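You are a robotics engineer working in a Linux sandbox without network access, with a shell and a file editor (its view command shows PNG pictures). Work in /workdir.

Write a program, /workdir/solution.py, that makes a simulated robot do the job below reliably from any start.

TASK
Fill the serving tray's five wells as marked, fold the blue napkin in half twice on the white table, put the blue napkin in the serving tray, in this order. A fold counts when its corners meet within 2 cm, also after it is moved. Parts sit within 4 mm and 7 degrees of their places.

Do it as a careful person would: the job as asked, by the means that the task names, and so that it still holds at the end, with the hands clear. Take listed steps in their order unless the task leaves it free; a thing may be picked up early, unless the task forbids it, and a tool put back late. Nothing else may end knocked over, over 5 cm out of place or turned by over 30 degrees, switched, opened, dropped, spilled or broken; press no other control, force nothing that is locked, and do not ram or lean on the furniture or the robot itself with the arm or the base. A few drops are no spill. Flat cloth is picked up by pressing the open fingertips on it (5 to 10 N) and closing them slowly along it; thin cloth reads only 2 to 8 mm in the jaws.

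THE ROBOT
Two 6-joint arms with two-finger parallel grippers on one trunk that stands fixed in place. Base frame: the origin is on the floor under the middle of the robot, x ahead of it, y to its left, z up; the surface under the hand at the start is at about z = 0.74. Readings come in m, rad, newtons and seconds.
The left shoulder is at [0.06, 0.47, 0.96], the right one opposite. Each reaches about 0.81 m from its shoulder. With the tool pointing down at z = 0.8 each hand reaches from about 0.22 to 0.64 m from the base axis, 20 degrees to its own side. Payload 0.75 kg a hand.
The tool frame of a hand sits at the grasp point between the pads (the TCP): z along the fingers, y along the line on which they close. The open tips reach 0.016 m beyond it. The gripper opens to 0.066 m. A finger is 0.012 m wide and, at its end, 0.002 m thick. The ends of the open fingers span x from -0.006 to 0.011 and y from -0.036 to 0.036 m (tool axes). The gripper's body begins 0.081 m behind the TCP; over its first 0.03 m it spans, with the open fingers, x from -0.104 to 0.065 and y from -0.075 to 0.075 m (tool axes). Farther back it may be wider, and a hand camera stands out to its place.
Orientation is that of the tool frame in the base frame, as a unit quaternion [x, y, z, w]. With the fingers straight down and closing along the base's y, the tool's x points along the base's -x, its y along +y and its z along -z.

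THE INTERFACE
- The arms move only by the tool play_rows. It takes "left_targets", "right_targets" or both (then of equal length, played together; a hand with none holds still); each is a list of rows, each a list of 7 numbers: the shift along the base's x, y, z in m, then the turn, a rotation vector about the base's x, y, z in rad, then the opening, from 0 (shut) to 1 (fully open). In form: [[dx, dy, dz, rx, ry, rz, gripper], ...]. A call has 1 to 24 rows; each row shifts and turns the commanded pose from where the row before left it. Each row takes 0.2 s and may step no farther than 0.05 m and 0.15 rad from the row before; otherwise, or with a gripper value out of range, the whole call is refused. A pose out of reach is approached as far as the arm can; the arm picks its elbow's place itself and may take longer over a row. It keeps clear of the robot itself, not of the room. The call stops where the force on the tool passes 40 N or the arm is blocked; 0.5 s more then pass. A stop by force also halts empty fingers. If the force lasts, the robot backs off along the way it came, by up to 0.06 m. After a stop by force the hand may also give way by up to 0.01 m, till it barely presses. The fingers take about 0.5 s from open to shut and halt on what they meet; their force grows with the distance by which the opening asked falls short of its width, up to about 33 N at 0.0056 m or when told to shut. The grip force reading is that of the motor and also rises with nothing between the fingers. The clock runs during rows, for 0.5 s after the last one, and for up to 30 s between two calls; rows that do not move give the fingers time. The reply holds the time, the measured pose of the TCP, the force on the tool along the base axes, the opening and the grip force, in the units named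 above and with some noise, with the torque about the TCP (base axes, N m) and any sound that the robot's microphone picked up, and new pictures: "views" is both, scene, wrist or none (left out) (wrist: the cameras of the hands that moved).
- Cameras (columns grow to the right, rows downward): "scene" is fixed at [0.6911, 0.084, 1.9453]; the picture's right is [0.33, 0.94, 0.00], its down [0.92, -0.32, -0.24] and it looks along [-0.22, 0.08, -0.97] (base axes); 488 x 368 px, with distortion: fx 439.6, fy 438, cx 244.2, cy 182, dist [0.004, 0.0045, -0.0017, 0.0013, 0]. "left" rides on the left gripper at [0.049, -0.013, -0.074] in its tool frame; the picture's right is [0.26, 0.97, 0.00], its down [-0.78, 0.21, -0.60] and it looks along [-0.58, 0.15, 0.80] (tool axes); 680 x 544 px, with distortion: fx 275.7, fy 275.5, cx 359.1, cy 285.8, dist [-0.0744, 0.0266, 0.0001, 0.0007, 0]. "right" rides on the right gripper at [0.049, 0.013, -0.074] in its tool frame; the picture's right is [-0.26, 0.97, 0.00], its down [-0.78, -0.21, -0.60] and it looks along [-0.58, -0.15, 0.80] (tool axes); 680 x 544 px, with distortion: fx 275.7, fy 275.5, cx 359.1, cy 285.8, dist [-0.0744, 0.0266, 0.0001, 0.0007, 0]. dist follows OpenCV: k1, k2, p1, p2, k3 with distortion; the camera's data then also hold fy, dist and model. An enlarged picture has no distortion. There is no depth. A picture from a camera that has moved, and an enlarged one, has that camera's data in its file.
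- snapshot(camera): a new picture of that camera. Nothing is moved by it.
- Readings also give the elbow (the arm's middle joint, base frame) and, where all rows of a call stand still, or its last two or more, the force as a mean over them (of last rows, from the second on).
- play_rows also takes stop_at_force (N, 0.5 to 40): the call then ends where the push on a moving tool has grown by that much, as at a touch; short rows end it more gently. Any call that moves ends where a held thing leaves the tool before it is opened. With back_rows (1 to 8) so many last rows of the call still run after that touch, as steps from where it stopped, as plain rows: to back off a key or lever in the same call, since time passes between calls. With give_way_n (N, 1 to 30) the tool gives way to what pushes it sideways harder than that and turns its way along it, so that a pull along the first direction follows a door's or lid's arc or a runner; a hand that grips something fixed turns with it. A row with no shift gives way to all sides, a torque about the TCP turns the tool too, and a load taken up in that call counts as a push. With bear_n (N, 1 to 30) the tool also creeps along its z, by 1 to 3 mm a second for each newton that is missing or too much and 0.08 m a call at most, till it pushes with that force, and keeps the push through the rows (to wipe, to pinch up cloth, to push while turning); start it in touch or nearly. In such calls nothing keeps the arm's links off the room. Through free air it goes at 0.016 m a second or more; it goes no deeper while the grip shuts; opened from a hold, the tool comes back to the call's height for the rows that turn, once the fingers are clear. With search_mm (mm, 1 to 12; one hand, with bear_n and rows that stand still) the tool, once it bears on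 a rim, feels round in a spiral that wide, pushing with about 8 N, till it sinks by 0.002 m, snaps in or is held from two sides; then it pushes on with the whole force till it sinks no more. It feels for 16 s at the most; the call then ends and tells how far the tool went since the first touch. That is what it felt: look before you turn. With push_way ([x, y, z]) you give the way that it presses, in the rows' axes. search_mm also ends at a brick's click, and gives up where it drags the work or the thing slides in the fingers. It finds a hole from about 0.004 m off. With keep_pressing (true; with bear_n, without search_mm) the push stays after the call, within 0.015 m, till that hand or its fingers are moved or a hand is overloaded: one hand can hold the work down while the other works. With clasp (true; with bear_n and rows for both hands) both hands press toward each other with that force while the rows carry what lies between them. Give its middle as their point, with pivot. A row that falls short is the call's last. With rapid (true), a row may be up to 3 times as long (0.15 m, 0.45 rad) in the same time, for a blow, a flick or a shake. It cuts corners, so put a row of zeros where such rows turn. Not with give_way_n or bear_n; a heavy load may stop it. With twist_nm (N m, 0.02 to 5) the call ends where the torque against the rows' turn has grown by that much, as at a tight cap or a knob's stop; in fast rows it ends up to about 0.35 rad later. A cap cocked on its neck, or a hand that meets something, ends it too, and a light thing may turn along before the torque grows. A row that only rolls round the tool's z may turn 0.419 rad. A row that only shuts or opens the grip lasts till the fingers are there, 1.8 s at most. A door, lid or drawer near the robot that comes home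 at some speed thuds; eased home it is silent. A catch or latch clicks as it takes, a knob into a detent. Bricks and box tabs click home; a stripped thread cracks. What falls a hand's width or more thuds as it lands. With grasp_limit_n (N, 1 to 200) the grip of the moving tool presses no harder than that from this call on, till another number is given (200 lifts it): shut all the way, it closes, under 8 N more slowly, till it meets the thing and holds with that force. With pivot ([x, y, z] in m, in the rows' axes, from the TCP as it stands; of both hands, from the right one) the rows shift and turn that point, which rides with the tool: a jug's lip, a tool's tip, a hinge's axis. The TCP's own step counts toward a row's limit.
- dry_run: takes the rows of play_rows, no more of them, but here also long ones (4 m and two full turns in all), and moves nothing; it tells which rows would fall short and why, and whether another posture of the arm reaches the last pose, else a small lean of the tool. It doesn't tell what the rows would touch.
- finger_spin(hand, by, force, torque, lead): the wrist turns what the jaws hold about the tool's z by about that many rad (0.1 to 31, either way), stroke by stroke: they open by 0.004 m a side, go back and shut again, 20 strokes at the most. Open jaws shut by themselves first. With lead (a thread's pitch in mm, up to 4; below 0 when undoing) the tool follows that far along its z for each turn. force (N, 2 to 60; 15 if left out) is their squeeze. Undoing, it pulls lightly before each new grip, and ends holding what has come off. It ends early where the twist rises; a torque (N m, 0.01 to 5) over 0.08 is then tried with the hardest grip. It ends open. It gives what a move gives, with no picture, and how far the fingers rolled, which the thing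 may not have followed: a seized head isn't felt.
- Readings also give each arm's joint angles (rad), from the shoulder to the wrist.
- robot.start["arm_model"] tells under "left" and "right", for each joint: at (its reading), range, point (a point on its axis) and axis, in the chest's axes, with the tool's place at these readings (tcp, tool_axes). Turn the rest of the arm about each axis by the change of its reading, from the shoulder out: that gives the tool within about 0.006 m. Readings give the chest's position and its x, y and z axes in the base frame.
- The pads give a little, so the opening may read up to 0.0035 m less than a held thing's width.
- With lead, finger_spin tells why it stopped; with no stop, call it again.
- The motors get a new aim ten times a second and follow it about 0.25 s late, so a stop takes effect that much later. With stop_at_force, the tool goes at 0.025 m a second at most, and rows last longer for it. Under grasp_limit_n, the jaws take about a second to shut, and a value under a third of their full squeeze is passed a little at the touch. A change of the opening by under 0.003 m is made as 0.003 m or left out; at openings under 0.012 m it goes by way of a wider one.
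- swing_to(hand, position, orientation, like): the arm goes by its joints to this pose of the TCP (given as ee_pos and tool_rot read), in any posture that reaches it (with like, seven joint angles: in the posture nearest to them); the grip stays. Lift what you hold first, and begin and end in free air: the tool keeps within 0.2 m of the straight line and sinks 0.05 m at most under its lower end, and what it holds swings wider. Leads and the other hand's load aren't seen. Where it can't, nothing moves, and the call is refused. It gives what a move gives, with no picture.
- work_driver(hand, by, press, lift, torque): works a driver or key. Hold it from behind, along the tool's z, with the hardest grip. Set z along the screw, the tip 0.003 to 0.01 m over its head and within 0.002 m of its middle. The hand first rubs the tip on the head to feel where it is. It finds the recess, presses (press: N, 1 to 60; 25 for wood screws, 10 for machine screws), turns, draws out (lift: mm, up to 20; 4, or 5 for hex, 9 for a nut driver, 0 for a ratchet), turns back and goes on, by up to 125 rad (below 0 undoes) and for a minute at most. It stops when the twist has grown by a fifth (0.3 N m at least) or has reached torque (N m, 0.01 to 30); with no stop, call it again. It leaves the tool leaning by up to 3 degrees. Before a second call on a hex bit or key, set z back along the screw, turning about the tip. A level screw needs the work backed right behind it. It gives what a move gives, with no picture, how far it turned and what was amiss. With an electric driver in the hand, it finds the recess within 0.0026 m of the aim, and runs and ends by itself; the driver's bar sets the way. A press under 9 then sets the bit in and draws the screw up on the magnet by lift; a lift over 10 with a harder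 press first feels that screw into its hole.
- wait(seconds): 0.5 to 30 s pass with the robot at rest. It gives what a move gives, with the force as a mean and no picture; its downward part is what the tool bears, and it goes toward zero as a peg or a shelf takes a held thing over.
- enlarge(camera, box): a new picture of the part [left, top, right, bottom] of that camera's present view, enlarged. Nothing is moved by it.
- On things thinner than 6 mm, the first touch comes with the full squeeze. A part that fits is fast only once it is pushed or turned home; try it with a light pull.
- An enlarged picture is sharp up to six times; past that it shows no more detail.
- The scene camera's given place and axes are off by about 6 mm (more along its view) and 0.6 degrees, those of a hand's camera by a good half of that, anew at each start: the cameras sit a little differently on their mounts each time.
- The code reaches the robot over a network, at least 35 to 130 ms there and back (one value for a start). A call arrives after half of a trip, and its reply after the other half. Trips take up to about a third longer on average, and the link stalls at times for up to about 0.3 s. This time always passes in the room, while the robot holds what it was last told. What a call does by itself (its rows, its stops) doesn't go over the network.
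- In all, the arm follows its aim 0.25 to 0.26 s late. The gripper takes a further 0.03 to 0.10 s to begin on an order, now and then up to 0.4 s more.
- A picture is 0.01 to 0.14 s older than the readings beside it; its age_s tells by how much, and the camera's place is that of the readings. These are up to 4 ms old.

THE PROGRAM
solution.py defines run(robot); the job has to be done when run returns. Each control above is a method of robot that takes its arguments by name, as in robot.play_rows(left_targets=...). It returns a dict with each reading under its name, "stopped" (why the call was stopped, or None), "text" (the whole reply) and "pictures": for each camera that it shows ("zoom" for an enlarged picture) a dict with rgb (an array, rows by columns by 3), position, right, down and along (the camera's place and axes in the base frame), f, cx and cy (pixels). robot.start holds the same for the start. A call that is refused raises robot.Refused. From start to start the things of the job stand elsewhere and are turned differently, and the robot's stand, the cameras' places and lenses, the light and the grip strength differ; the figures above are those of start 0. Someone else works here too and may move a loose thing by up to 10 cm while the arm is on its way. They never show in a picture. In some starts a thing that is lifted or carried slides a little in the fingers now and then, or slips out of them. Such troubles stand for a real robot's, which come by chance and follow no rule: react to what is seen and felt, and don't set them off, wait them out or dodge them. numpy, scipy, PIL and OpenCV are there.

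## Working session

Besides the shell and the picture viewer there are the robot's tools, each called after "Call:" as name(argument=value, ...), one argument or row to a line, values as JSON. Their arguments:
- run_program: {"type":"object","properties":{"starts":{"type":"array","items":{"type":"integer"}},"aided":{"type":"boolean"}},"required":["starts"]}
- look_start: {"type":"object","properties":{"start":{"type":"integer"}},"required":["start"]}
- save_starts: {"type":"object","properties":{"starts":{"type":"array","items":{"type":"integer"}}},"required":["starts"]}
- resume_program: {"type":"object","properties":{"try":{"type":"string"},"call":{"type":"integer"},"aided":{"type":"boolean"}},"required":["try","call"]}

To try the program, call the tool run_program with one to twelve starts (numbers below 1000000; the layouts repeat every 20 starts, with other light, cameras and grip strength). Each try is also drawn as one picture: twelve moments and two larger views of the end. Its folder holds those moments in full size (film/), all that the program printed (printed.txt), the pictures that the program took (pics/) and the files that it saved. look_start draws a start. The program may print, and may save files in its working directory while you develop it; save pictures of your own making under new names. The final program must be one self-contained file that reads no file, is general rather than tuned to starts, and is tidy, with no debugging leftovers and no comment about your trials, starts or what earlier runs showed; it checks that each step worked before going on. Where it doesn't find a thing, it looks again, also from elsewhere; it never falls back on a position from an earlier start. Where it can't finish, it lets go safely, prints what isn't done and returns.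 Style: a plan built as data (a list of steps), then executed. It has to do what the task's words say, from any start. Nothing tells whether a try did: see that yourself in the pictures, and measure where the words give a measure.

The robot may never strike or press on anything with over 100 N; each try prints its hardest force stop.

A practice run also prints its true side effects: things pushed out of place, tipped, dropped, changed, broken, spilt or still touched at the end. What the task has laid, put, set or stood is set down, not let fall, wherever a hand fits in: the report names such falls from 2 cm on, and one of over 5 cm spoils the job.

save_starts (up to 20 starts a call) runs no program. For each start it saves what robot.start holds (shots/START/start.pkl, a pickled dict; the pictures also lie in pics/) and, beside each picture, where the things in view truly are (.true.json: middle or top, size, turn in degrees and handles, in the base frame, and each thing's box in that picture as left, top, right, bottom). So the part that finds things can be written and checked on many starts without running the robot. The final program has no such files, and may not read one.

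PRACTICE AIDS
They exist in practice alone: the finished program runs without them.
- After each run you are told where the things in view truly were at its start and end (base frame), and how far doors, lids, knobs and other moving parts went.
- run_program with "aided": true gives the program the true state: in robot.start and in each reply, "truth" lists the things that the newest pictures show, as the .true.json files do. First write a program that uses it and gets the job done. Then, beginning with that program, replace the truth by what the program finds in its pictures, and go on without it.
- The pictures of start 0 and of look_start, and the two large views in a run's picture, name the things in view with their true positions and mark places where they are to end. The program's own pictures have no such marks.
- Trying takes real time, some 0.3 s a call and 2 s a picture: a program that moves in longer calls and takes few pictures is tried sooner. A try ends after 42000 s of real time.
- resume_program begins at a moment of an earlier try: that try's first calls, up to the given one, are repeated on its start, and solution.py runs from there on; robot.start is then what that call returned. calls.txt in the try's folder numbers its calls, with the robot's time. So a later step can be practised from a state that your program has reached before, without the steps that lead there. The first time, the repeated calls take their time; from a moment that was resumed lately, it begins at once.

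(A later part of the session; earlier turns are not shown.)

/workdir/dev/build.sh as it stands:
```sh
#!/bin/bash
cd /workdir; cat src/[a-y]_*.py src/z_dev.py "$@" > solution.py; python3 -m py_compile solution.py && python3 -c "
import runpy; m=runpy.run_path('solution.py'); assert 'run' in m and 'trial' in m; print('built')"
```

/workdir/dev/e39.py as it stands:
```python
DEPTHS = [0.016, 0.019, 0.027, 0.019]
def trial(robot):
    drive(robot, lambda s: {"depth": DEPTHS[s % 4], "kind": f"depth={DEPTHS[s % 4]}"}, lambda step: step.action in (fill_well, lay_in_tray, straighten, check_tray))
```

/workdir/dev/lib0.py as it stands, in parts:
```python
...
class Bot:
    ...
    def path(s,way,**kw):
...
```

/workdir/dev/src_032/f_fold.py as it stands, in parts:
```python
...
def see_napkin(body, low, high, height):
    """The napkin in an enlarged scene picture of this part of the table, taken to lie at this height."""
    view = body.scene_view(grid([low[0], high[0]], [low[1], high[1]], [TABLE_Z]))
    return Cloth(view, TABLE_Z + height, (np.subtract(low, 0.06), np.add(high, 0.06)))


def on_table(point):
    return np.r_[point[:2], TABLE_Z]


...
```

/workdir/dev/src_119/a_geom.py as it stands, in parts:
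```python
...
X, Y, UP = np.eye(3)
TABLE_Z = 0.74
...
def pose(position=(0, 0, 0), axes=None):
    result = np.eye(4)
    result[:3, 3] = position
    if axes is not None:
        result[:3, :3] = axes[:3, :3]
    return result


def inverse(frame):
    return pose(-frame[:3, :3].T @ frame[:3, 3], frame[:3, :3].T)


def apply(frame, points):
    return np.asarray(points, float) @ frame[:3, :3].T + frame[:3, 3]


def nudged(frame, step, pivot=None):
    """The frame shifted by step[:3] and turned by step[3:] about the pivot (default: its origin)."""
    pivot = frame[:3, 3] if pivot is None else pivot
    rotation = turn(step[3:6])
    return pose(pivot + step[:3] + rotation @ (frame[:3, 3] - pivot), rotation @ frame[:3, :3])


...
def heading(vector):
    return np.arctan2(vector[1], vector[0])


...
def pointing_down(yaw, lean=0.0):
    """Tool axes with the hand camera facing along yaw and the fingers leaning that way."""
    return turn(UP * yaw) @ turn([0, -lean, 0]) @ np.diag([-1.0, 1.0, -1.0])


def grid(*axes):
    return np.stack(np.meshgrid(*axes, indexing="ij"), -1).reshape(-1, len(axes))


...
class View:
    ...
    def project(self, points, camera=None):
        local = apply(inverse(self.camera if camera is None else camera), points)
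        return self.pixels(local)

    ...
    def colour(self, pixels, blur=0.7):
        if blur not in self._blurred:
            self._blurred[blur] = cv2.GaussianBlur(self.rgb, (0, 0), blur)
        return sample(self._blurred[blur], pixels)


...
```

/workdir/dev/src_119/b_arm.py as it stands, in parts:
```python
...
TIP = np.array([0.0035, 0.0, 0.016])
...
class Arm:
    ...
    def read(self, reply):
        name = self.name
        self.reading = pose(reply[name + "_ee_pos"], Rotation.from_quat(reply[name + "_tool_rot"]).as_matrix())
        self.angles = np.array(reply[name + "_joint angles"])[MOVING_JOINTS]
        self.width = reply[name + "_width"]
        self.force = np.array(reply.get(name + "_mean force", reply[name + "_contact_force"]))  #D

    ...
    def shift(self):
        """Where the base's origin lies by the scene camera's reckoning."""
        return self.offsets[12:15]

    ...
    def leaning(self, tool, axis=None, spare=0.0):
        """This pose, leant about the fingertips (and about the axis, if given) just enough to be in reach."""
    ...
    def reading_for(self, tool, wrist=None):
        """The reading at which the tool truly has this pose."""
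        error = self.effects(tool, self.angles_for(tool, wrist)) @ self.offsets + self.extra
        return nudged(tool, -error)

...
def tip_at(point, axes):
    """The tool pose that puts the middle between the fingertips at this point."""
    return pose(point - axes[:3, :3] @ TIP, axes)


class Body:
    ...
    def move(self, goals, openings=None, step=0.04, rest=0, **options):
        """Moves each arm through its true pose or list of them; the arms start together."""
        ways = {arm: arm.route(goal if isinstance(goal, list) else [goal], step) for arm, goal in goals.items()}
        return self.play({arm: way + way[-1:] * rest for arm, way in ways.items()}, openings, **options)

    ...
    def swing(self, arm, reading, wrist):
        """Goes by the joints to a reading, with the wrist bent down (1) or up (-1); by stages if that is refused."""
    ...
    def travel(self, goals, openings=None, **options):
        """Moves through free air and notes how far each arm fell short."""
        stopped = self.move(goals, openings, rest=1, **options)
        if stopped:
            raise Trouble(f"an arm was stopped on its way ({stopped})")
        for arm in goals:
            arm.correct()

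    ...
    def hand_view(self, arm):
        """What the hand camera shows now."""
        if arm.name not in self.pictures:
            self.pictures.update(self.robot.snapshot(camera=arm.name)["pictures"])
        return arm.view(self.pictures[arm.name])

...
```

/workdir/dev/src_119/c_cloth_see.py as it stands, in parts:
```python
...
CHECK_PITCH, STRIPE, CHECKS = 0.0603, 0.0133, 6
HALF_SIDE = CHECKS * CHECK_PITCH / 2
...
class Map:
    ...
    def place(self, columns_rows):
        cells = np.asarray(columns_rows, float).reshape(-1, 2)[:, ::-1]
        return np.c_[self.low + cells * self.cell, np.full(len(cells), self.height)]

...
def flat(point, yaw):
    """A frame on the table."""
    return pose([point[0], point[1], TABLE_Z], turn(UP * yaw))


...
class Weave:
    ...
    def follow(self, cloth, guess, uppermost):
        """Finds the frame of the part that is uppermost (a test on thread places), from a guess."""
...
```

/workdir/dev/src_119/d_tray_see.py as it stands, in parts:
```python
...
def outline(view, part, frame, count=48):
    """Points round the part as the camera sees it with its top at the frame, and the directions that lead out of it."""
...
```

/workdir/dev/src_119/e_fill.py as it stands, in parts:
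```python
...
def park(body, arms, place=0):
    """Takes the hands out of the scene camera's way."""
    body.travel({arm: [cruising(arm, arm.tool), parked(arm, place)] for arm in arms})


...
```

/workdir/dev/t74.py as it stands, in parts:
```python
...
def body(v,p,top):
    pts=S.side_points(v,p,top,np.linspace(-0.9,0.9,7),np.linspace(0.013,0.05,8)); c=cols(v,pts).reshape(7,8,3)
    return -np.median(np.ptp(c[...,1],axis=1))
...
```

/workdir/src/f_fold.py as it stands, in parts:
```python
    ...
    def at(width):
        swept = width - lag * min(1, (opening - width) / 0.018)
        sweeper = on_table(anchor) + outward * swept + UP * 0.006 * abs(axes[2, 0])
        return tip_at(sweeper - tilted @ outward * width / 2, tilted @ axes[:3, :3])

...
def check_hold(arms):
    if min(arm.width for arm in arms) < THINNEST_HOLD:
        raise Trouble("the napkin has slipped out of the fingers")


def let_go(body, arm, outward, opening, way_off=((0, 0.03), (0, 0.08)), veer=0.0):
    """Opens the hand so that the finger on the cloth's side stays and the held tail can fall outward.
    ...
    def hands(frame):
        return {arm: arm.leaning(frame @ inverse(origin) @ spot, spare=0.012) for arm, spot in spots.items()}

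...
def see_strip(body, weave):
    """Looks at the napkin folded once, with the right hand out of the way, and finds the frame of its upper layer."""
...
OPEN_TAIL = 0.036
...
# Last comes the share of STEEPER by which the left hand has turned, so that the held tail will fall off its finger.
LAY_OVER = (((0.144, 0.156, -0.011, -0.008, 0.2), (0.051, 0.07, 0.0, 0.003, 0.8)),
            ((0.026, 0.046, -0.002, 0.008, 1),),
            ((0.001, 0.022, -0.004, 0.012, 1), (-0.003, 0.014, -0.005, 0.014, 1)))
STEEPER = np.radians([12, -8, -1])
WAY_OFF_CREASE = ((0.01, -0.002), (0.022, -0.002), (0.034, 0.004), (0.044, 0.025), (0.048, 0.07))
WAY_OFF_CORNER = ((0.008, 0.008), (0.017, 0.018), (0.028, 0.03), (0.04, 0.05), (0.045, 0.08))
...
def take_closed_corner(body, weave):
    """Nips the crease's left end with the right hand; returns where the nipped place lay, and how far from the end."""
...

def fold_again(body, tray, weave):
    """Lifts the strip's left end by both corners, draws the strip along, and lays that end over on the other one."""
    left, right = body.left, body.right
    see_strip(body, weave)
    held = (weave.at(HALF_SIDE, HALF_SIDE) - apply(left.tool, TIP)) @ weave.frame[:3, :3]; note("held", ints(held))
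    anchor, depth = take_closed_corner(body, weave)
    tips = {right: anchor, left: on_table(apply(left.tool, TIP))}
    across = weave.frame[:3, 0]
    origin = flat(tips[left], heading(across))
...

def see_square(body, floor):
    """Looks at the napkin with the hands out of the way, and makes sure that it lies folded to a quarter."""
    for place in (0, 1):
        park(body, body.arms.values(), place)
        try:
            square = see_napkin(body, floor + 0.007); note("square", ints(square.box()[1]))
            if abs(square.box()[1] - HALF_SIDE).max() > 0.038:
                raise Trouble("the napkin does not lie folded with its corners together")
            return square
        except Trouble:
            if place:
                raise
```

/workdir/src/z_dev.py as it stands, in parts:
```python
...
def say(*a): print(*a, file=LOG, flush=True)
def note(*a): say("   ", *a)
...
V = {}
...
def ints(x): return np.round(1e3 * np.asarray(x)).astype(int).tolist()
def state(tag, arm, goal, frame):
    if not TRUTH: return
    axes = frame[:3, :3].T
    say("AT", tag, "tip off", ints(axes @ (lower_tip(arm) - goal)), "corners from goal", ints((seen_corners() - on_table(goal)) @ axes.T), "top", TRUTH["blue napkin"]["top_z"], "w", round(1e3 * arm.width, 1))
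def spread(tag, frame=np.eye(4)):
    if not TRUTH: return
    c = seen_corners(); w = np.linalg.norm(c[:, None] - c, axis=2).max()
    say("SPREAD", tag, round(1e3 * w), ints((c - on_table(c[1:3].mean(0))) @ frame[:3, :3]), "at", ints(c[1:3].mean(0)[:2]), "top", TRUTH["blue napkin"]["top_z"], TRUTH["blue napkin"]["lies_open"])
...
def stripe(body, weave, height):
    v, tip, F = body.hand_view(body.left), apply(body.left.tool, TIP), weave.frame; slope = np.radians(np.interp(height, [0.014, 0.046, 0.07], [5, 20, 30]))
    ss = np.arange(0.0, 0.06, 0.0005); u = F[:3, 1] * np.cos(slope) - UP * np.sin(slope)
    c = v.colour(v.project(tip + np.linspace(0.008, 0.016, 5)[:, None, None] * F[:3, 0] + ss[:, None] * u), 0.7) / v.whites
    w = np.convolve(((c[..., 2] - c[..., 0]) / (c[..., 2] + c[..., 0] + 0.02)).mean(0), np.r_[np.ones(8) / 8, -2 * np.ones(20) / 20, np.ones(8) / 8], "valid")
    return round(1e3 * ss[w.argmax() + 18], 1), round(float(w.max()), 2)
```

```bash
cd /workdir; cat src/g_carry.py; cat dev/t134.py dev/t135.py dev/t136.py
```

```text
# ---------------------------------------------------------------- laying the napkin in the tray

CORNER_DEPTHS, TOWED_LENGTH = (0.032, 0.033, 0.037, 0.042), 0.135


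def towing(start, end, sweep):
    """Frames for a hand that tows a flat thing from lying behind the frame start to lying behind the frame end.

    The smaller the sweep, the more of the turning is done at the two ends.
    """
    tails = [apply(start, -TOWED_LENGTH * Y), apply(end, -(TOWED_LENGTH + sweep / 7) * Y)]
    curve = CubicHermiteSpline([0, 1], tails, [sweep * start[:3, 1], sweep * end[:3, 1]])
    frames = [start]
    for share in np.linspace(0, 1, 300):
        frame = flat(curve(share), heading(curve(share, 1)) - np.pi / 2) @ pose(TOWED_LENGTH * Y)
        if np.linalg.norm(frame[:3, 3] - frames[-1][:3, 3]) > 0.011:
            frames.append(frame)
    return frames[1:] + straight(frames[-1], end, 0.012)


def towing_heights(tray, frames):
    """How high the leading corner has to be at each frame for the napkin to pass over the rim and the parts."""
    ways = np.r_[0, np.cumsum(np.linalg.norm(np.diff([frame[:3, 3] for frame in frames], axis=0), axis=1))]
    needs = np.full(len(frames), 0.07)
    for index in np.flatnonzero(ways < ways[-1] - 0.1):
        for part in tray.tops:
            aside, ahead, height = apply(inverse(frames[index]), tray.top(part)[:3, 3])
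            if abs(aside) < 0.1 + part.radius and abs(ahead + 0.02) < 0.04 + part.radius:
                needs[index] = max(needs[index], min(0.17, height + 0.04 + 0.7 * abs(aside)))
    heights = (needs - 0.7 * abs(ways - ways[:, None])).max(1)
    return np.minimum(heights, np.minimum(0.035 + 1.2 * ways, FLOOR_TOP + 0.012 + 0.9 * (ways[-1] - ways)))


def crosses_wells(tray):
    """Whether the row of wells lies to the right of the bay, so that the napkin has to pass over or round it."""
    return tray.frame[1, 1] < -np.sqrt(0.5)


def passes_glass(tray):
    """Whether the row of wells lies on the near side, so that the napkin has to go round the tall glass."""
    return tray.frame[0, 1] < -np.sqrt(0.5)


def bay_frame(tray):
    """The frame of the napkin's place in the tray, with y along the diagonal on which it comes in."""
    yaw = wrap(4 * heading(tray.frame[:3, 0])) / 4 + np.pi / 4 * (1 if passes_glass(tray) else -1)
    return flat(apply(tray.frame, BAY_MIDDLE), yaw)


def way_in(tray, start, end):
    """The towing frames into the bay: wide of the glass, and round the shakers if there is table enough before them."""
    if passes_glass(tray):
        return towing(start, end @ pose(axes=turn(-UP * 0.06)), 0.14)
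    if crosses_wells(tray) and tray.seat(PEPPER)[0, 3] > 0.39:
        return towing(start, pose(0.03 * tray.frame[:3, 0]) @ end, 0.45)
    return towing(start, end, 0.28)


def lay_in_tray(body, tray):
    """Nips the folded napkin where all its layers join, lifts that corner and tows the rest after it into the tray."""
    arm = body.left
    for depth in CORNER_DEPTHS:
        tray.survey(body)
        square = see_square(body, 0.0); spread("before carry")
        frame, _ = square.box(); note("stack", ints(frame[:2, 3]), ints(square.box()[1]), np.degrees(heading(frame[:3, 0])))
        ahead = unit(frame[:3, 1] - frame[:3, 0])
        anchor = square.border(frame[:3, 3], ahead, 0.02) - depth * ahead
        hold = nip(anchor, ahead, depth + 0.018, astride(arm, anchor, heading(ahead) - np.pi / 2, 0).tool, 0.157, 0.005)
        if pinch(body, square.edges[(square.edges.points - anchor) @ ahead < -0.01], {arm: hold}, 4, 0.022):
            break
    else:
        raise Trouble("the folded napkin is not caught")
    start = flat(apply(arm.tool, TIP), heading(ahead) - np.pi / 2)
    frames = way_in(tray, start, bay_frame(tray) @ pose(Y * ((anchor - frame[:3, 3]) @ ahead)))
    tools = [arm.leaning(tip_at(apply(each, UP * height), each @ pose(axes=pointing_down(0))), spare=0.008)
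             for each, height in zip(frames, towing_heights(tray, frames))]
    note("room", round(1e3 * min(tray.clearance(apply(tool, hand_points(0))) for tool in tools[:-3])), ints(towing_heights(tray, frames).max()))
    tools = [raised(arm.tool, 0.02)] + tools; towed(arm, start, 0)
    for way in np.array_split(np.arange(len(tools)), 6):
        body.travel({arm: [tools[index] for index in way]}, step=0.02, views="wrist"); towed(arm, frames[way[-1] - 1], way[-1])
        check_hold([arm])
    let_go(body, arm, frames[-1][:3, 1], 0.04)


def straighten(body, tray, part):
    """If the napkin has left the shaker leaning in its well, closes the fingers loosely round it, which rights it."""
    if not crosses_wells(tray):
        return
    arm, top, way = body.left, tray.seat(part), -tray.frame[:3, 1]
    tools = [holding(part, top, pointing_down(heading(way) + side * np.pi / 2)) for side in (-1, 1)]
    tool = arm.leaning(min(tools, key=lambda tool: abs(arm.angles_for(tool)[5])), way, 0.012)
    aside = pose(0.01 * way) @ tool
    for _ in range(4):
        body.travel({arm: [cruising(arm, arm.tool), cruising(arm, tool), raised(aside, 0.045)]},
                    {arm: FULL_OPENING}, views="wrist")
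        view = tray.look(body, arm) or body.hand_view(arm); say("UPRIGHT?", part.name, [round(refine_top(view, part, top, np.eye(6)[:2], 0.003, m)[1], 2) for m in (top_match, close_match)], TRUTH and [t["tilt"] for n, t in TRUTH.items() if n.endswith(part.name) and "tilt" in t])
        if refine_top(view, part, top, np.eye(6)[:2], 0.003)[1] > 0.5:
            return
        body.travel({arm: aside}, step=0.012)
        body.travel({arm: tool}, {arm: 2 * part.radius + 0.003}, step=0.003, views="wrist")
        body.grip({arm: wide_opening(part)}, rows=2)
    raise Trouble(f"the {part.name} is not seen to stand upright")


def check_tray(body, tray):
    """Looks whether the parts are still in their wells and the napkin lies flat within the rim."""
    tray.survey(body)
    square = see_square(body, FLOOR_TOP); spread("END")
    local = apply(inverse(tray.frame), square.outline) - BAY_MIDDLE
    say("FINAL seated", len(tray.seated), "margins", ints(BAY_HALF + local.min(0)[:2]), ints(BAY_HALF - local.max(0)[:2]), "sides", ints(square.box()[1]), "off", ints((square.box()[0][:3, 3] - bay_frame(tray)[:3, 3]) @ bay_frame(tray)[:3, :2]), "turn", round(np.degrees(wrap(4 * (heading(square.box()[0][:3, 0]) - heading(tray.frame[:3, 0]))) / 4)))
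    if len(tray.seated) < len(PARTS):
        raise Trouble("a part has left its well")
    if (abs(local[:, :2]) - BAY_HALF).max() > 0.015:
        raise Trouble("the napkin lies over the tray's rim")


# ---------------------------------------------------------------- the plan

Step = namedtuple("Step", "what action things")


def make_plan():
    weave = Weave()
    return [Step("find the tray and its parts", get_bearings, ()),
            *[Step(f"stand the {part.name} in its well", fill_well, (part,)) for part in PARTS],
            Step("fold the napkin in half", fold_once, (weave,)),
            Step("take the folded napkin's open corner", take_open_corner, (weave,)),
            Step("fold the napkin in half again", fold_again, (weave,)),
            Step("lay the napkin in the tray", lay_in_tray, ()),
            *[Step(f"see that the {part.name} still stands upright", straighten, (part,)) for part in (SALT, PEPPER)],
            Step("check the filled tray", check_tray, ())]


def run(robot):
    """Works through the plan; whatever stops a step, the hands let go and what is left undone is printed."""
    body, tray, plan = Body(robot), Tray(), make_plan()
    for index, step in enumerate(plan):
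        try:
            step.action(body, tray, *step.things)
        except Exception as trouble:
            print(f"Stopped: {trouble}.\nNot done: {'; '.join(each.what for each in plan[index:])}.")
            with suppress(Trouble, robot.Refused):
                stand_down(body)
            return
        print(f"Done: {step.what}.")
"""replays the second fold offline and keeps the hand views of the lay-over: t134.py RUN"""
import sys,glob,pickle,os,re,ast,copy; sys.path.insert(0,'/workdir/dev')
import numpy as np, cv2
from replay import Recorded, module, Over
def one(d):
    run,n=d.split('/')[-1].split('_start'); n=int(n)
    r=Recorded(run,n); S=module(d+'/solution.py'); S.say=lambda *a:None; S.start_number=lambda:n; S.V.update({'lead':0.0,'side':0.0}); 
    log=open(d+'/log.txt').read(); v=re.findall(r'VARIANT (\{.*\})',log)
    if v: S.V.update(ast.literal_eval(v[0]))
    call=int(re.findall(r'STEP fold the napkin in half again (\d+)',log)[0]); spy=S.Spy(r)
    _,body,tray,weave=S.restore(f'{d}/ck_{call}.pkl',spy); r.i=call
    out=dict(run=run,n=n,stages=[]); last={}
    see=S.see_napkin
    def see2(b,h): last['cloth']=c=see(b,h); return c
    S.see_napkin=see2; travel=S.Body.travel
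    def travel2(b,goals,openings=None,**o):
        travel(b,goals,openings,**o)
        if len(goals)==2 and o.get('views') in('both','wrist') and b.left.opening==0 and b.right.opening==0:
            st=dict(frame=weave.frame.copy(),corner=weave.at(S.HALF_SIDE,-S.HALF_SIDE),near=weave.at(0,-S.HALF_SIDE))
            for arm in (b.left,b.right):
                v=b.hand_view(arm); st[arm.name]=dict(tool=arm.tool.copy(),camera=v.camera.copy(),angles=arm.angles.copy(),picture={k:x for k,x in b.pictures[arm.name].items()},hidden=v.hidden)
                if o['views']=='both':
                    a=copy.deepcopy(arm); e=last['cloth'].edges; loc=S.apply(S.inverse(weave.frame),e.points); e=e[(loc[:,1]<-0.07)&(loc[:,0]>0.005)]
                    msg=[]; S.note=lambda *x:msg.append(x); ok=a.take_bearings(a.view(b.pictures[arm.name]),lambda eye:e,0.004); S.note=lambda *x:None
                    st[arm.name]['fix']=(ok is not None,msg[0][2:5],(S.apply(a.tool,S.TIP)-S.apply(arm.tool,S.TIP))@weave.frame[:3,:3],None if ok is None else (S.apply(ok,st['near'])-st['near'])@weave.frame[:3,:3])
            out['stages'].append(st)
    S.Body.travel=travel2
    try: S.fold_again(body,tray,weave)
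    except (Over,S.Trouble) as e: out['trouble']=repr(e)
    b=re.findall(r'SPREAD left off (\d+) (\[\[.*?\]\])',log); out['table']=np.array(ast.literal_eval(b[-1][1])) if b else None
    la=re.findall(r'AT laid tip off (\[.*?\]) corners from goal (\[\[.*?\]\])',log)[-1]; out['tip']=np.array(ast.literal_eval(la[0])); out['laid']=np.array(ast.literal_eval(la[1]))
    pickle.dump(out,open(f'/workdir/dev/lay/{run}_{n}.pkl','wb'))
    print(run,n,out.get('trouble',''),round(r.worst,4),len(out['stages']),*[f"| {s['right']['fix'][0]:d} {s['right']['fix'][1]} {np.round(1e3*s['right']['fix'][2]).astype(int)} {None if s['right']['fix'][3] is None else np.round(1e3*s['right']['fix'][3]).astype(int)[:2]}" for s in out["stages"][2:4]],flush=True)
os.makedirs('/workdir/dev/lay',exist_ok=True)
from multiprocessing import Pool
with Pool(4) as p: p.map(one,[d for r in sys.argv[1:] for d in sorted(glob.glob(f'/workdir/runs/{r}_start*'))],1)
"""left views rectified along the held layer: t135.py STAGE"""
import sys,glob,pickle,runpy,cv2,numpy as np
m=runpy.run_path('/workdir/dev/solution_119.py'); globals().update({k:v for k,v in m.items() if not k.startswith('__')})
D=[pickle.load(open(f,'rb')) for f in sorted(glob.glob('/workdir/dev/lay/*.pkl'))]; D=[d for d in D if d['table'] is not None]
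for d in D: d['tail']=d['tip'][1]-d['laid'][1:3,1].mean()-d['table'][[0,3],1].mean()
D.sort(key=lambda d:d['tail']); T=[]; k=int(sys.argv[1]); slope=np.radians(float(sys.argv[2]))
for d in D:
    s=d['stages'][k]; v=View(s['left']['picture']); v.camera=s['left']['camera']; F=s['frame']; tip=apply(s['left']['tool'],TIP)
    xs,ss=np.mgrid[0.045:-0.01:-0.0005,0.085:-0.015:-0.0005]; u=F[:3,1]*np.cos(slope)-UP*np.sin(slope)
    im=v.colour(v.project(tip+xs[...,None]*F[:3,0]+ss[...,None]*u),0.5); im=np.clip(im*235/np.percentile(im,99),0,255).astype(np.uint8)[...,::-1].copy()
    for x in range(10,200,20): cv2.line(im,(x,105),(x,110),(0,0,255),1)
    cv2.line(im,(170,80),(170,110),(0,255,255),1); cv2.putText(im,f"{d['run']} {d['n']} {d['tail']:.0f}",(2,100),0,0.45,(0,255,0),1); T.append(im)
T+=[0*T[0]]*(-len(T)%7); cv2.imwrite('/workdir/dev/t.png',np.vstack([np.hstack(T[i:i+7]) for i in range(0,len(T),7)]))
"""stripe distance from the left fingertip against the effective tail"""
import sys,glob,pickle,runpy,cv2,os,json,numpy as np
sys.path.insert(0,'/workdir/dev'); from replay import picture
m=runpy.run_path('/workdir/dev/solution_119.py'); globals().update({k:v for k,v in m.items() if not k.startswith('__')})
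def stripe(v,tip,F,slope,xs=(0.008,0.016)):
    ss=np.arange(0.0,0.05,0.0005); u=F[:3,1]*np.cos(slope)-UP*np.sin(slope)
    P=tip+np.linspace(*xs,5)[:,None,None]*F[:3,0]+ss[:,None]*u; c=v.colour(v.project(P),0.7)/v.whites
    b=((c[...,2]-c[...,0])/(c[...,2]+c[...,0]+0.02)).mean(0)
    w=np.convolve(b,np.r_[np.ones(8)/8,-2*np.ones(20)/20,np.ones(8)/8],'valid'); k=w.argmax()
    return 1e3*ss[k+18],w[k]
D=[pickle.load(open(f,'rb')) for f in sorted(glob.glob('/workdir/dev/lay/*.pkl'))]; D=[d for d in D if d['table'] is not None]
rows=[]
for d in D:
    base=d['tip'][1]-d['laid'][1:3,1].mean(); o=[]
    for k,slope in ((2,30),(3,20),(4,5)):
        s=d['stages'][k]; v=View(s['left']['picture']); v.camera=s['left']['camera']
        o+=stripe(v,apply(s['left']['tool'],TIP),s['frame'],np.radians(slope))
    rows.append([int(d['run']),d['n'],base-d['table'][0,1],base-d['table'][3,1],*o])
np.set_printoptions(precision=2,suppress=True,linewidth=200); R=np.array(rows); print(R[np.argsort(R[:,6])])
ok=R[:,2]<55
for j in (4,6,8):
    y=(R[ok,2]+R[ok,3])/2; p=np.polyfit(R[ok,j],y,1); print(p,np.std(y),np.std(y-np.polyval(p,R[ok,j])))
for d in sorted(glob.glob('/workdir/runs/119_start*')+glob.glob('/workdir/runs/120_start*')):
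    n=d[-3:]; f=next((f for f in (f'/workdir/shots/{n}/start.pkl',f'/workdir/runs/122_start{n}/start.pkl') if os.path.exists(f)),None)
    if not f: continue
    st=pickle.load(open(f,'rb')); st['pictures']={k:picture(f'{d}/pics/000_{k}.png') for k in ('scene','left','right')}
    arm=Arm('left',st); given=arm.mount.copy(); arm.view(st['pictures']['left']); P={}
    for f in glob.glob(d+'/pics/*.png'): a,k=os.path.basename(f)[:-4].split('_'); P.setdefault(int(a),set()).add(k)
    o=[]
    for a,slope in zip(sorted(a for a in P if len(P[a])==3)[-3:],(30,20,5)):
        v=View(picture(f'{d}/pics/{a:03d}_left.png')); tool=v.camera@inverse(given); v.camera=tool@arm.mount
        o+=stripe(v,apply(tool,TIP),flat([0,0],0.1),np.radians(slope))
    print(d[-12:],np.array(o))
```

```bash
cd /workdir; cat dev/t131.py; grep -n "hands\|STRIPE\|AT \|^\[" runs/124_start552/log.txt | tail -42 | cut -c1-200
```

```text
"""the hand pictures round the release of the second fold: t131.py KIND RUN[_START]...  (KIND: l0 laid, l1 opened, l2 left, r0, r1, r2)"""
import sys,glob,cv2,numpy as np,os
T=[]
for a in sys.argv[2:]:
  for d in sorted(glob.glob('/workdir/runs/'+(a.replace('_','_start') if '_' in a else a+'_start*'))):
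    P={}
    for f in glob.glob(d+'/pics/*.png'): n,k=os.path.basename(f)[:-4].split('_'); P.setdefault(int(n),set()).add(k)
    n=max(n for n in P if len(P[n])==3)
    if not n: continue
    L=[m for m in sorted(P) if m>=n and 'left' in P[m]]; R=[m for m in sorted(P) if m>=n and 'right' in P[m]]
    for kind in sys.argv[1].split(','):
        f=f'{d}/pics/{(L if kind[0]=="l" else R)[int(kind[1])]:03d}_{"left" if kind[0]=="l" else "right"}.png'
        im=cv2.imread(f)[30:430,140:600]; im=cv2.resize(im,(253,220),interpolation=cv2.INTER_AREA); cv2.putText(im,d[-3:]+' '+kind,(4,14),0,0.5,(0,0,255),2); T.append(im)
T+=[0*T[0]]*(-len(T)%6); cv2.imwrite('/workdir/dev/t.png',np.vstack([np.hstack(T[i:i+6]) for i in range(0,len(T),6)]))
59:AT open tip off [0, 1, -1] corners from goal [[157, 46, 1], [154, -318, 1], [153, -322, 1], [144, 42, 2]] top 0.762 w 55.0
60:[32] t=65.8 (197) | l [480.8  71.  777.2] e[ 0.7 -0.3  0.4] F[-6.  4.  4.] w55.0 
61:AT slid tip off [1, -1, 0] corners from goal [[38, 23, 8], [33, -339, 1], [32, -343, 1], [26, 19, 10]] top 0.76 w 55.0
62:[33] t=68.5 (209) | l [476.8  74.1 775.8] e[-1.4  0.9 -0.9] F[-8.  5.  4.] w55.0 
63:AT round tip off [-2, 1, -1] corners from goal [[37, 24, 8], [33, -339, 1], [32, -343, 1], [27, 19, 9]] top 0.756 w 55.0
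64:[34] t=70.5 (219) | l [476.8  85.6 761.1] e[-0.3 -0.9 -0.6] F[ 2. -2.  1.] w2.2 
65:AT shut tip off [0, 0, 4] corners from goal [[34, 24, 17], [34, -338, 1], [34, -341, 1], [23, 18, 20]] top 0.763 w 2.2
66:[35] t=71.9 (224) | r [ 443.  -114.6  856. ] e[3.2 3.6 2.1] F[ 1.  0. -4.] w60.5 
68:[36] t=75.7 (238) | r [ 244.3 -497.9 1005.3] e[4.  2.  5.7] F[ 1. -0. -4.] w60.5 
70:[39] t=77.5 (245) | r [ 240.1 -499.2  998.9] e[-0.3  0.8 -0.8] F[5. 1. 2.] w60.5 
71:AT seen tip off [-31, -22, 8] corners from goal [[4, 2, 16], [1, -360, 1], [0, -363, 1], [-7, -3, 18]] top 0.762 w 2.2
72:[42] t=82.4 (264) | r [313.9  62.7 844. ] e[2.7 3.3 4.1] F[-0. -4.  4.] w51.5 
74:[43] t=83.8 (268) | r [342.9  76.1 776. ] e[ 2.7 -0.1  0.9] F[-3. -7.  5.] w51.5 
75:[44] t=86.6 (283) | r [342.3  78.4 761.3] e[  1.7   2.2 -14. ] F[-3. -7.  6.] w51.5 
77:[45] t=90.0 (302) | r [354.2  68.3 761.4] e[-4.5 13.7  0.6] F[1. 7. 7.] w2.2 
80:    hands 64 [-119, -3, 0] [-108.  -37.  -25.] [-82.  25. 107.]
81:[46] t=91.5 (309) | r [363.7  48.  786.5] e[ 4.9 -8.9 -7.6] F[ 3.  8. -6.] w2.2 
83:[47] t=92.8 (316) | r [362.9  48.9 797.5] e[ 6.  -8.3 -6.7] F[-1. -0. -6.] w2.2 | l [474.8  88.3 798.3] e[-1.2  0.7 -2.5] F[ 8. -5. -6.] w1.9 
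84:    hands 63 [-109, -24, -4] [-114.  -39.  -18.] [-63.  29.  88.]
85:[48] t=95.2 (327) | r [361.3 130.7 933.2] e[ 4.9 -8.  -2.7] F[ -4. -14.  -1.] w2.2 | l [477.1 165.9 938.6] e[ 0.6  0.1 -2.3] F[ 9. -4. -3.] w1.9 
86:    hands 65 [-113, -20, -9] [-127.  -54.   -7.] [-37.  55.  58.]
87:AT drawn tip off [-32, 229, 187] corners from goal [[6, 247, 196], [1, 4, 1], [-1, 1, 1], [-6, 243, 198]] top 0.941 w 1.9
89:[51] t=98.6 (342) | r [381.6 -23.5 820.8] e[ 5.4 -8.9 -6.4] F[ 4.  8. -5.] w2.2 | l [496.6  23.7 822.5] e[ 0.2 -0.1  0.4] F[-7.  7.  2.] w1.9 
90:    hands 52 [-115, -34, -4] [-146.  -34.   19.] [-77.  17.  94.]
91:STRIPE (np.float64(16.5), 0.36)
92:[52] t=100.1 (350) | r [380.4 -38.5 808.4] e[ 1.2 -1.1  0.1] F[ 2.  5. -2.] w2.2 | l [498.9  -2.1 799.1] e[-0.5 -0.5  0.7] F[-9. 11.  2.] w1.9 
93:    hands 40 [-118, -24, 8] [-154.  -35.   27.] [-95.  16. 110.]
94:STRIPE (np.float64(14.5), 0.39)
95:[53] t=101.8 (358) | r [383.3 -68.  781.2] e[ 0.8 -4.9 -1.1] F[-1. -2.  2.] w2.2 | l [501.8 -31.  766.4] e[-1.1 -0.9  0.4] F[ 2. -2.  3.] w2.2 
96:    hands 38 [-119, -24, 13] [-154.  -34.   28.] [-120.   16.  135.]
97:STRIPE (np.float64(9.5), 0.3)
98:AT laid tip off [-29, 33, 14] corners from goal [[2, 56, 28], [2, -7, 1], [1, -11, 1], [-8, 50, 27]] top 0.776 w 2.2
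99:[54] t=103.2 (365) | r [397.4 -85.7 778.9] e[ 0.5 -0.2 -3.4] F[ 3.  4. -7.] w44.2 
101:[55] t=105.7 (377) | r [ 406.7 -138.1  846.4] e[ 4.7 -6.8 -5.8] F[-0. -0. -6.] w44.2 
103:    hands 89 [-94, -97, 78] [-154.  -33.   28.] [-83.  21. 105.]
104:[56] t=108.9 (392) | r [ 248.2 -505.8  993.6] e[ 7.9 -5.7 -6. ] F[-3.  1. -3.] w44.2 
105:[57] t=110.4 (400) | l [504.5 -48.3 779. ] e[2.  0.8 0. ] F[-11.  12.   3.] w46.1 
107:[58] t=112.8 (409) | l [508.3 -90.7 851.1] e[ 1.7  0.8 -4.6] F[ 2. -2. -5.] w46.1 
109:    hands 395 [-272, -404, 136] [-151.  -27.   28.] [-3. 80.  8.]
111:[59] t=114.9 (410) | l [479.7 167.7 938. ] e[ 3.2  1.9 -2.9] F[ 8. -4. -3.] w46.1 
112:[60] t=118.3 (412) | l [360.2 251.4 999.3] e[ 0.1  1.4 -0.6] F[ 5. -3. -0.] w46.1 
113:[61] t=122.2 (415) | l [ 238.8  558.2 1001.6] e[-1.4 -1.4  1.7] F[4. 0. 2.] w46.1 | r [ 240.5 -502.2  999.4] e[ 0.1 -2.2 -0.3] F[ 4. -1.  1.] w44.2 
```

```bash
cd /workdir; cat > dev/t137.py <<'EOF'
"""left pictures through the second fold: t137.py RUN_START... ; the last N left pictures before the laid one"""
import sys,glob,cv2,numpy as np,os
rows=[]
for a in sys.argv[1:]:
    d='/workdir/runs/'+a.replace('_','_start'); P={}
    for f in glob.glob(d+'/pics/*.png'): n,k=os.path.basename(f)[:-4].split('_'); P.setdefault(int(n),set()).add(k)
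    n=max(n for n in P if len(P[n])==3); L=[m for m in sorted(P) if 'left' in P[m]]; i=L.index(n); T=[]
    for j in (-6,-5,-4,-3,-1,0,1):
        im=cv2.imread(f'{d}/pics/{L[i+j]:03d}_left.png')[90:410,210:510]; im=cv2.resize(im,(225,240),interpolation=cv2.INTER_AREA); cv2.putText(im,f'{a} {L[i+j]}',(4,14),0,0.45,(0,0,255),1); T.append(im)
    rows.append(np.hstack(T))
cv2.imwrite('/workdir/dev/t.png',np.vstack(rows))
EOF
python3 dev/t137.py 124_548 124_551 124_552 124_553 124_562
```

```text
(no output)
```

View /workdir/dev/t.png

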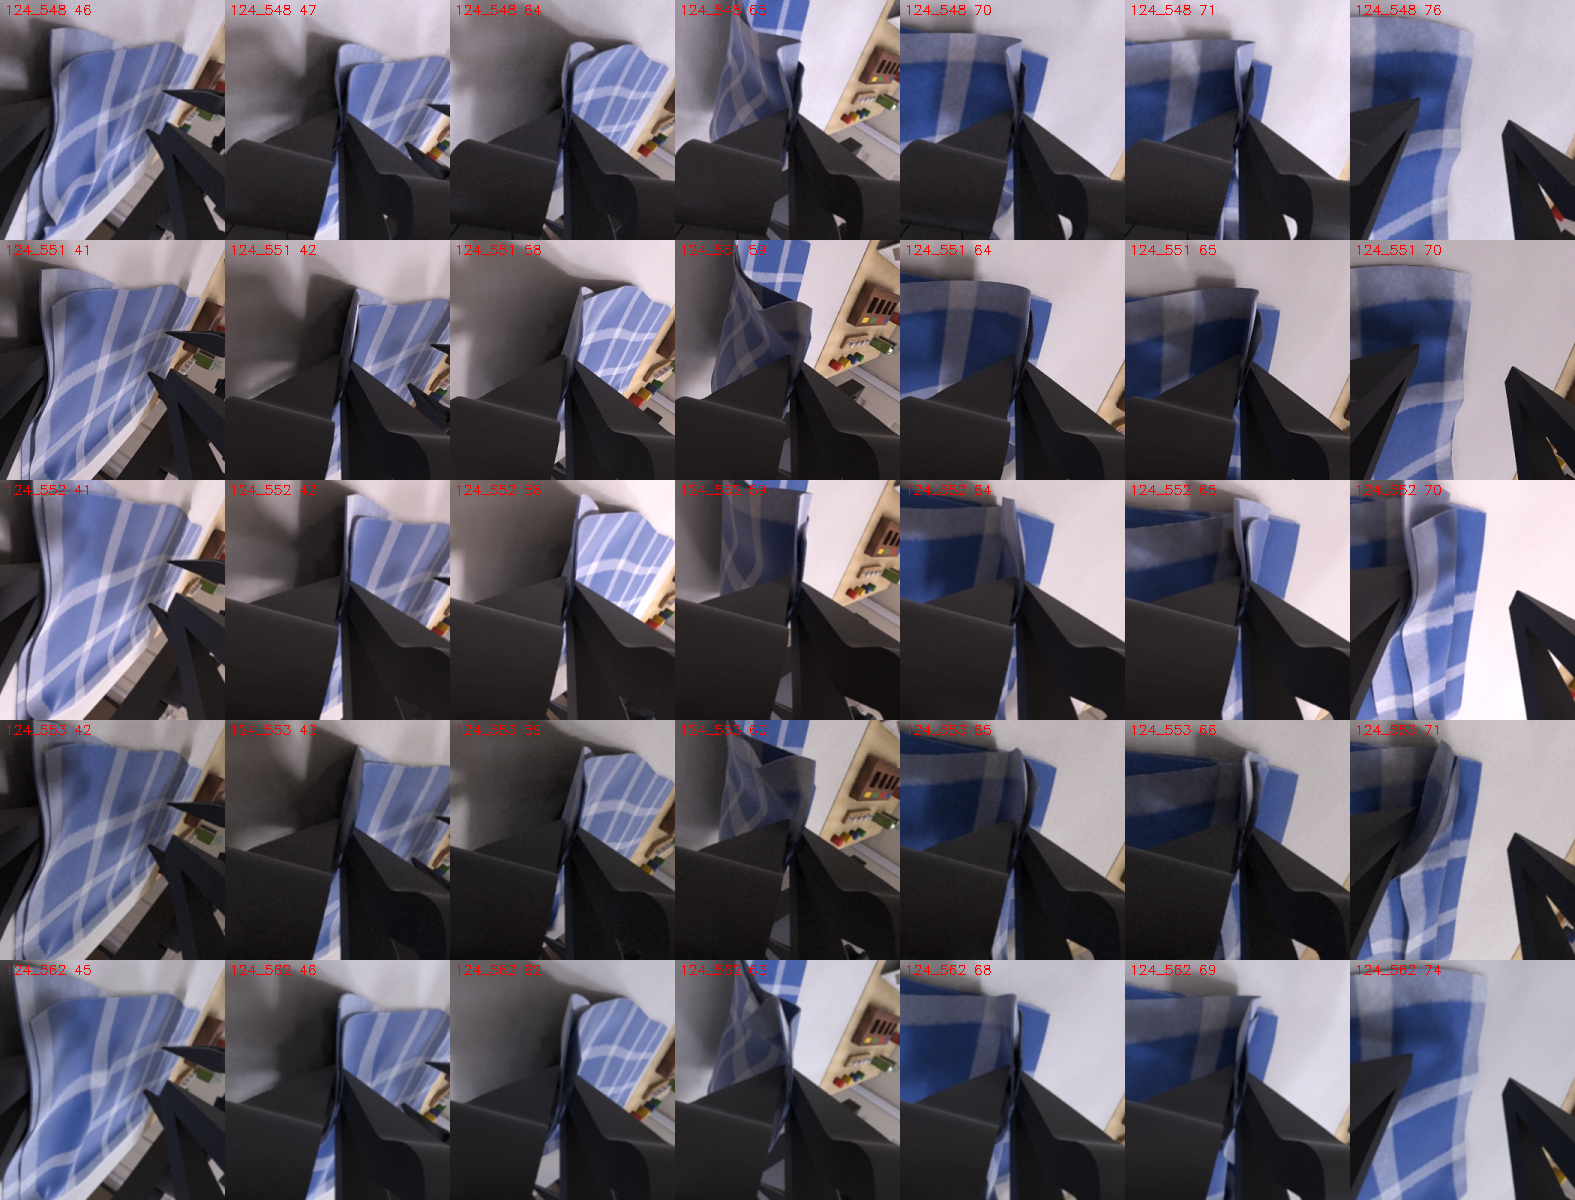

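```bash
cd /workdir; grep -h "SPREAD before carry\|SPREAD END\|FINAL" runs/122_start*/log.txt | sed 's/ at .*top/ top/; s/margins.*turn/turn/' | paste - - - | cut -c1-260 | sed 's/, /,/g; s/SPREAD //g'; cat dev/job.py; cat dev/e38.py; cat dev/clean.py
```

```text
before carry 10 [[3,3,2],[-1,3,1],[1,-3,1],[-6,-1,2]] top 0.767 0.27	END 13 [[4,4,9],[2,-1,7],[-2,1,7],[2,12,8]] top 0.785 0.26	FINAL seated 5 turn -3
before carry 11 [[9,-4,1],[0,2,1],[0,-2,2],[-2,-9,2]] top 0.766 0.26	END 13 [[-5,-8,7],[-1,-4,7],[1,4,8],[-8,3,8]] top 0.77 0.26	FINAL seated 5 turn 1
before carry 20 [[11,-14,1],[0,2,1],[0,-2,1],[1,-18,1]] top 0.764 0.27	END 19 [[0,-18,7],[2,0,7],[-2,0,8],[-10,-15,7]] top 0.772 0.26	FINAL seated 5 turn -2
before carry 12 [[8,-8,1],[1,3,1],[-1,-3,1],[-2,-10,1]] top 0.766 0.26	END 12 [[-6,-6,8],[-1,-4,7],[1,4,8],[-7,2,8]] top 0.769 0.26	FINAL seated 5 turn 4
before carry 10 [[9,-2,1],[0,3,1],[0,-3,1],[0,-5,2]] top 0.764 0.27	END 11 [[4,-5,8],[-2,-4,7],[2,4,8],[4,6,9]] top 0.775 0.26	FINAL seated 5 turn -3
before carry 13 [[11,-2,1],[-1,2,1],[1,-2,2],[-2,-5,2]] top 0.766 0.27	END 15 [[-7,-7,7],[-2,-5,7],[2,5,8],[-6,6,9]] top 0.776 0.26	FINAL seated 5 turn -7
before carry 10 [[6,-3,2],[0,2,1],[0,-2,1],[-4,-4,2]] top 0.765 0.27	END 11 [[1,-2,9],[-2,-3,7],[2,3,8],[1,9,9]] top 0.77 0.26	FINAL seated 5 turn 5
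"""queues jobs: job.py RUN STEP_INDEX 'starts' do 'V json' ['V json' ...]; prints try and call for each"""
import sys, json, glob, os, time
run, step, starts, do = sys.argv[1:5]; os.makedirs('/workdir/dev/jobs', exist_ok=True)
for s in starts.split(','):
    cks = sorted(int(f.split('ck_')[1][:-4]) for f in glob.glob(f'/workdir/runs/{run}_start{s}/ck_*'))
    call = cks[int(step)]
    for v in sys.argv[5:]:
        job = {"run": run, "call": call, "V": json.loads(v)}
        if do.isdigit(): job["until"] = int(do)
        elif do != '-': job["do"] = do
        json.dump(job, open(f'/workdir/dev/jobs/{s}_{time.time():.4f}.json', 'w')); time.sleep(0.001)
    print(f'{run}_start{s}', call, 'x', len(sys.argv[5:]))
def trial(robot): drive(robot, lambda s: {})
"""Builds the clean solution.py from src/ without the development aids."""
import re, glob, sys, json, runpy
DEV = r'(?:note|say|trace|nap|state|spread|towed|map_truth|keep)\(|hands\(body\)'
V = json.load(open("dev/V.json"))
out = []
for path in sorted(glob.glob("src/[a-y]_*.py")):
    for line in open(path).read().split("\n")[:-1]:
        text = line.strip()
        if re.match(rf'(?:for [^:]*: |if [^:]*: )?(?:{DEV})', text) or text.endswith("#D"): continue
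        out.append(re.sub(rf'; (?:{DEV}).*$', '', line))
text = "\n".join(out) + "\n"
text = re.sub(r'V\["(\w+)"\]', lambda m: repr(V[m.group(1)]), text)
text = text.replace("except Trouble as t:", "except Trouble:")
target = sys.argv[1] if len(sys.argv) > 1 else "solution.py"
open(target, "w").write(text)
m = runpy.run_path(target); assert "run" in m
print("clean", len(out), "lines; longest", max(map(len, out)), "; left over:", re.findall(rf'\b(?:{DEV})', text))
```

```bash
cd /workdir; cp -r src dev/src_124; python3 - <<'EOF'
p='src/f_fold.py'; t=open(p).read()
a=t.index('def fold_again('); b=t.index('def see_square(')
new='''def held_tail(body, weave):
    """How far the laid layer will reach beyond the left fingertips, told by the place of its last light stripe.

    The cloth may jut from the fingers before it bends back; it is then that much longer than the hold is deep.
    """
    view, backs = body.hand_view(body.left), np.arange(0, 0.056, 0.0005)
    across, along = weave.frame[:3, 0], weave.frame[:3, 1] - 0.09 * UP
    points = apply(body.left.tool, TIP) + grid(np.linspace(0.008, 0.016, 5), backs) @ [across, along]
    red, _, blue = (view.colour(view.project(points)) / view.whites).T
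    blueness = ((blue - red) / (blue + red + 0.02)).reshape(5, -1).mean(0)
    paleness = np.convolve(blueness, np.repeat([1 / 8, -1 / 10, 1 / 8], [8, 20, 8]), "valid")
    stripe_to_end = HALF_SIDE - weave.threads[:, 1].max() + CHECK_PITCH / 2
    say("STRIPE", round(1e3 * backs[paleness.argmax() + 18], 1), round(paleness.max(), 2), ints(stripe_to_end))
    return stripe_to_end - backs[paleness.argmax() + 18] if paleness.max() > 0.12 else OPEN_TAIL


def see_lower_end(body, weave):
    """Finds the frame of the strip's right end, which lies on the table while the hands hold up the other one."""
    drawn = see_napkin(body, 0.0035)
    end = drawn.outline[drawn.outline[:, 1] < drawn.outline[:, 1].min() + 0.06]
    guess = flat([end[:, 0].max() - HALF_SIDE - 0.003, end[:, 1].min() + HALF_SIDE + 0.005], 0.0)
    weave.follow(drawn, guess, lambda threads: (threads[:, 0] > 0.05) & (threads[:, 1] < -0.06))


def fold_again(body, tray, weave):
    """Lifts the strip's left end by both corners, draws the strip along, and lays that end over on the other one.

    If the left hand's camera shows that the end would miss its place, it is taken up and laid anew.
    """
    left, right = body.left, body.right
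    see_strip(body, weave)
    held = (weave.at(HALF_SIDE, HALF_SIDE) - apply(left.tool, TIP)) @ weave.frame[:3, :3]; note("held", ints(held))
    anchor, depth = take_closed_corner(body, weave)
    tips = {right: anchor, left: on_table(apply(left.tool, TIP))}
    across = weave.frame[:3, 0]
    origin = flat(tips[left], heading(across))
    holds = {arm: inverse(origin) @ tip_at(tip + (arm is right) * 0.002 * across, arm.tool)
             for arm, tip in tips.items()}

    def carry(frames, step, changes=((0, 0, 0),), tail=OPEN_TAIL):
        """Takes both holds through the frames; at each, the right one is ahead and higher, the left one steeper."""
        goals = {arm: [] for arm in holds}
        for frame, (lead, rise, share) in zip(frames, changes):
            for arm, change in ((right, np.r_[0, -lead, rise, 0, 0, 0]),
                                (left, share * np.r_[0, tail - OPEN_TAIL, 0, STEEPER])):
                goals[arm].append(arm.leaning(frame @ nudged(holds[arm], change, apply(holds[arm], TIP)), spare=0.004))
        body.travel(goals, step=step, views="wrist")
        hands(body)
        check_hold(holds)

    def lay(places, step, tail):
        corner = flat(weave.at(HALF_SIDE, -HALF_SIDE), heading(weave.frame[:3, 0]))
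        frames = [corner @ pose([V["side"] - held[0], OPEN_TAIL + back, height]) for back, height, *_ in places]
        carry(frames, step, [place[2:] for place in places], tail)

    carry([origin @ pose([0, 0, 0.05])], 0.02)
    top = pose([origin[0, 3], 0.14 + left.shift[1], TABLE_Z + 0.19])
    carry([origin @ pose([0, 0.01, 0.11]), top], 0.025, [(0, -0.008, 0)] * 2)
    holds[right][:2, 3] += [-0.005, depth - OPEN_TAIL - apply(inverse(origin), anchor)[1]]
    tail = OPEN_TAIL
    for left_over in range(4)[::-1]:
        see_lower_end(body, weave)
        state("drawn", left, weave.at(HALF_SIDE, -HALF_SIDE), weave.frame); note("yaw", np.degrees(heading(weave.frame[:3, 0])), np.degrees(heading(across)))
        for places, step in zip(LAY_OVER, (0.02, 0.012, 0.012)):
            lay(places, step, tail)
        state("laid", left, weave.at(HALF_SIDE, -HALF_SIDE), weave.frame)
        planned, tail = tail, held_tail(body, weave)
        if abs(tail - planned) < 0.007 or not left_over:
            break
        lay(LAY_OVER[1] + LAY_OVER[0][::-1] + (TAKEN_UP,), 0.02, planned)
    let_go(body, right, -weave.frame[:3, 1], 0.044, WAY_OFF_CREASE, -0.26)
    park(body, [right])
    jut = V["jut"] * max(0.0, tail - OPEN_TAIL)
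    let_go(body, left, -weave.frame[:3, 1], 0.046, [(out + jut, max(0.002, up - jut)) for out, up in WAY_OFF_CORNER])
    spread("left off", weave.frame)
    body.move({left: left.leaning(top @ holds[left], spare=0.004)})
    body.swing(left, left.reading_for(pose([0.36, 0.25, 1.0], pointing_down(-1.6)), 1), 1)
    see_square(body, 0.0)


'''
t=t[:a]+new+t[b:]
t=t.replace('''LAY_OVER = (((0.144, 0.156, -0.011, -0.008, 0.2), (0.051, 0.07, 0.0, 0.003, 0.8)),
            ((0.026, 0.046, -0.002, 0.008, 1),),
            ((0.001, 0.022, -0.004, 0.012, 1), (-0.003, 0.014, -0.005, 0.014, 1)))
''','''LAY_OVER = (((0.147, 0.156, -0.008, -0.008, 0.2), (0.054, 0.07, 0.003, 0.003, 0.8)),
            ((0.029, 0.046, 0.001, 0.008, 1),),
            ((0.004, 0.022, -0.001, 0.012, 1), (0.0, 0.014, -0.002, 0.014, 1)))
TAKEN_UP = (0.192, 0.187, -0.008, -0.008, 0)
''')
open(p,'w').write(t)
z=open('src/z_dev.py').read(); open('src/z_dev.py','w').write(z[:z.index('def stripe(')])
EOF
echo '{"depth": 0.023, "side": -0.001, "jut": 0.45}' > dev/V.json
sed -i "s/STRIPE \\\\((?:np.float64\\\\()?(\[\\\\d.\]+)/STRIPE \\\\(?(?:np.float64\\\\()?([\\\\d.]+)/" dev/t133.py; grep -n STRIPE dev/t133.py
dev/build.sh dev/e39.py; grep -h STEP runs/124_start552/log.txt; ls dev/jobs | grep -v taken; python3 dev/job.py 124 3 552,553,567,562,557 9 '{"side":-0.001,"jut":0.45}'
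```

```text
15:    o+=' stripe '+' '.join(re.findall(r'STRIPE \(?(?:np.float64\()?([\d.]+)',t))
built
STEP find the tray and its parts 0
STEP fold the napkin in half 5
STEP take the folded napkin's open corner 24
STEP fold the napkin in half again 35
124_start552 35 x 1
124_start553 35 x 1
124_start567 35 x 1
124_start562 38 x 1
124_start557 43 x 1
```

Call:
resume_program(
  try="124_start552",
  call=35,
  aided=true,
)

```text
start 552: the program ran to its end; ended at 155 s after 46 calls; force stops 0; side effects: none; picture: runs/125_start552/film.png
truly, at the start (base frame, m): serving tray middle [0.477, 0.351, 0.756], turned -92.0 degrees; juice glass middle [0.464, 0.266, 0.786], turned -92.0 degrees; green dip pot middle [0.37, 0.315, 0.769], turned -92.0 degrees; yellow butter pot middle [0.374, 0.415, 0.767], turned -92.0 degrees; white salt shaker middle [0.47, 0.446, 0.773], turned -92.0 degrees; black pepper shaker middle [0.467, 0.361, 0.773], turned -92.0 degrees; blue napkin middle [0.453, -0.127, 0.74], its own corners [[0.232, 0.016, 0.741], [0.311, -0.338, 0.741], [0.664, -0.266, 0.741], [0.585, 0.088, 0.741]], 100% lying open; white table top [0.52, 0.08, 0.74], turned -90.0 degrees; serving tray top [0.435, 0.353, 0.746], turned -92.0 degrees
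truly, at the end (base frame, m): serving tray middle [0.477, 0.351, 0.756], turned -92.0 degrees; juice glass middle [0.464, 0.266, 0.786], turned -92.0 degrees; green dip pot middle [0.37, 0.315, 0.769], turned -92.0 degrees; yellow butter pot middle [0.374, 0.415, 0.767], turned -92.0 degrees; white salt shaker middle [0.47, 0.446, 0.773], turned -92.0 degrees; black pepper shaker middle [0.467, 0.361, 0.773], turned -92.0 degrees; blue napkin middle [0.451, -0.037, 0.743], its own corners [[0.565, -0.101, 0.741], [0.551, -0.091, 0.741], [0.551, -0.093, 0.741], [0.553, -0.108, 0.741]], 26% lying open; white table top [0.52, 0.08, 0.74], turned -90.0 degrees; serving tray top [0.435, 0.353, 0.746], turned -92.0 degrees; yellow screw cap middle [0.28, -0.543, 0.757], turned 0.0 degrees; red screw cap middle [0.28, -0.478, 0.757], turned 0.0 degrees; blue screw cap middle [0.28, -0.608, 0.757], turned 0.0 degrees; white dripper middle [0.355, -0.503, 0.76], turned 0.0 degrees; white dripper middle [0.355, -0.551, 0.76], turned 0.0 degrees; white dripper middle [0.355, -0.599, 0.76], turned 0.0 degrees; dripper stand middle [0.355, -0.575, 0.748], turned -90.0 degrees
```

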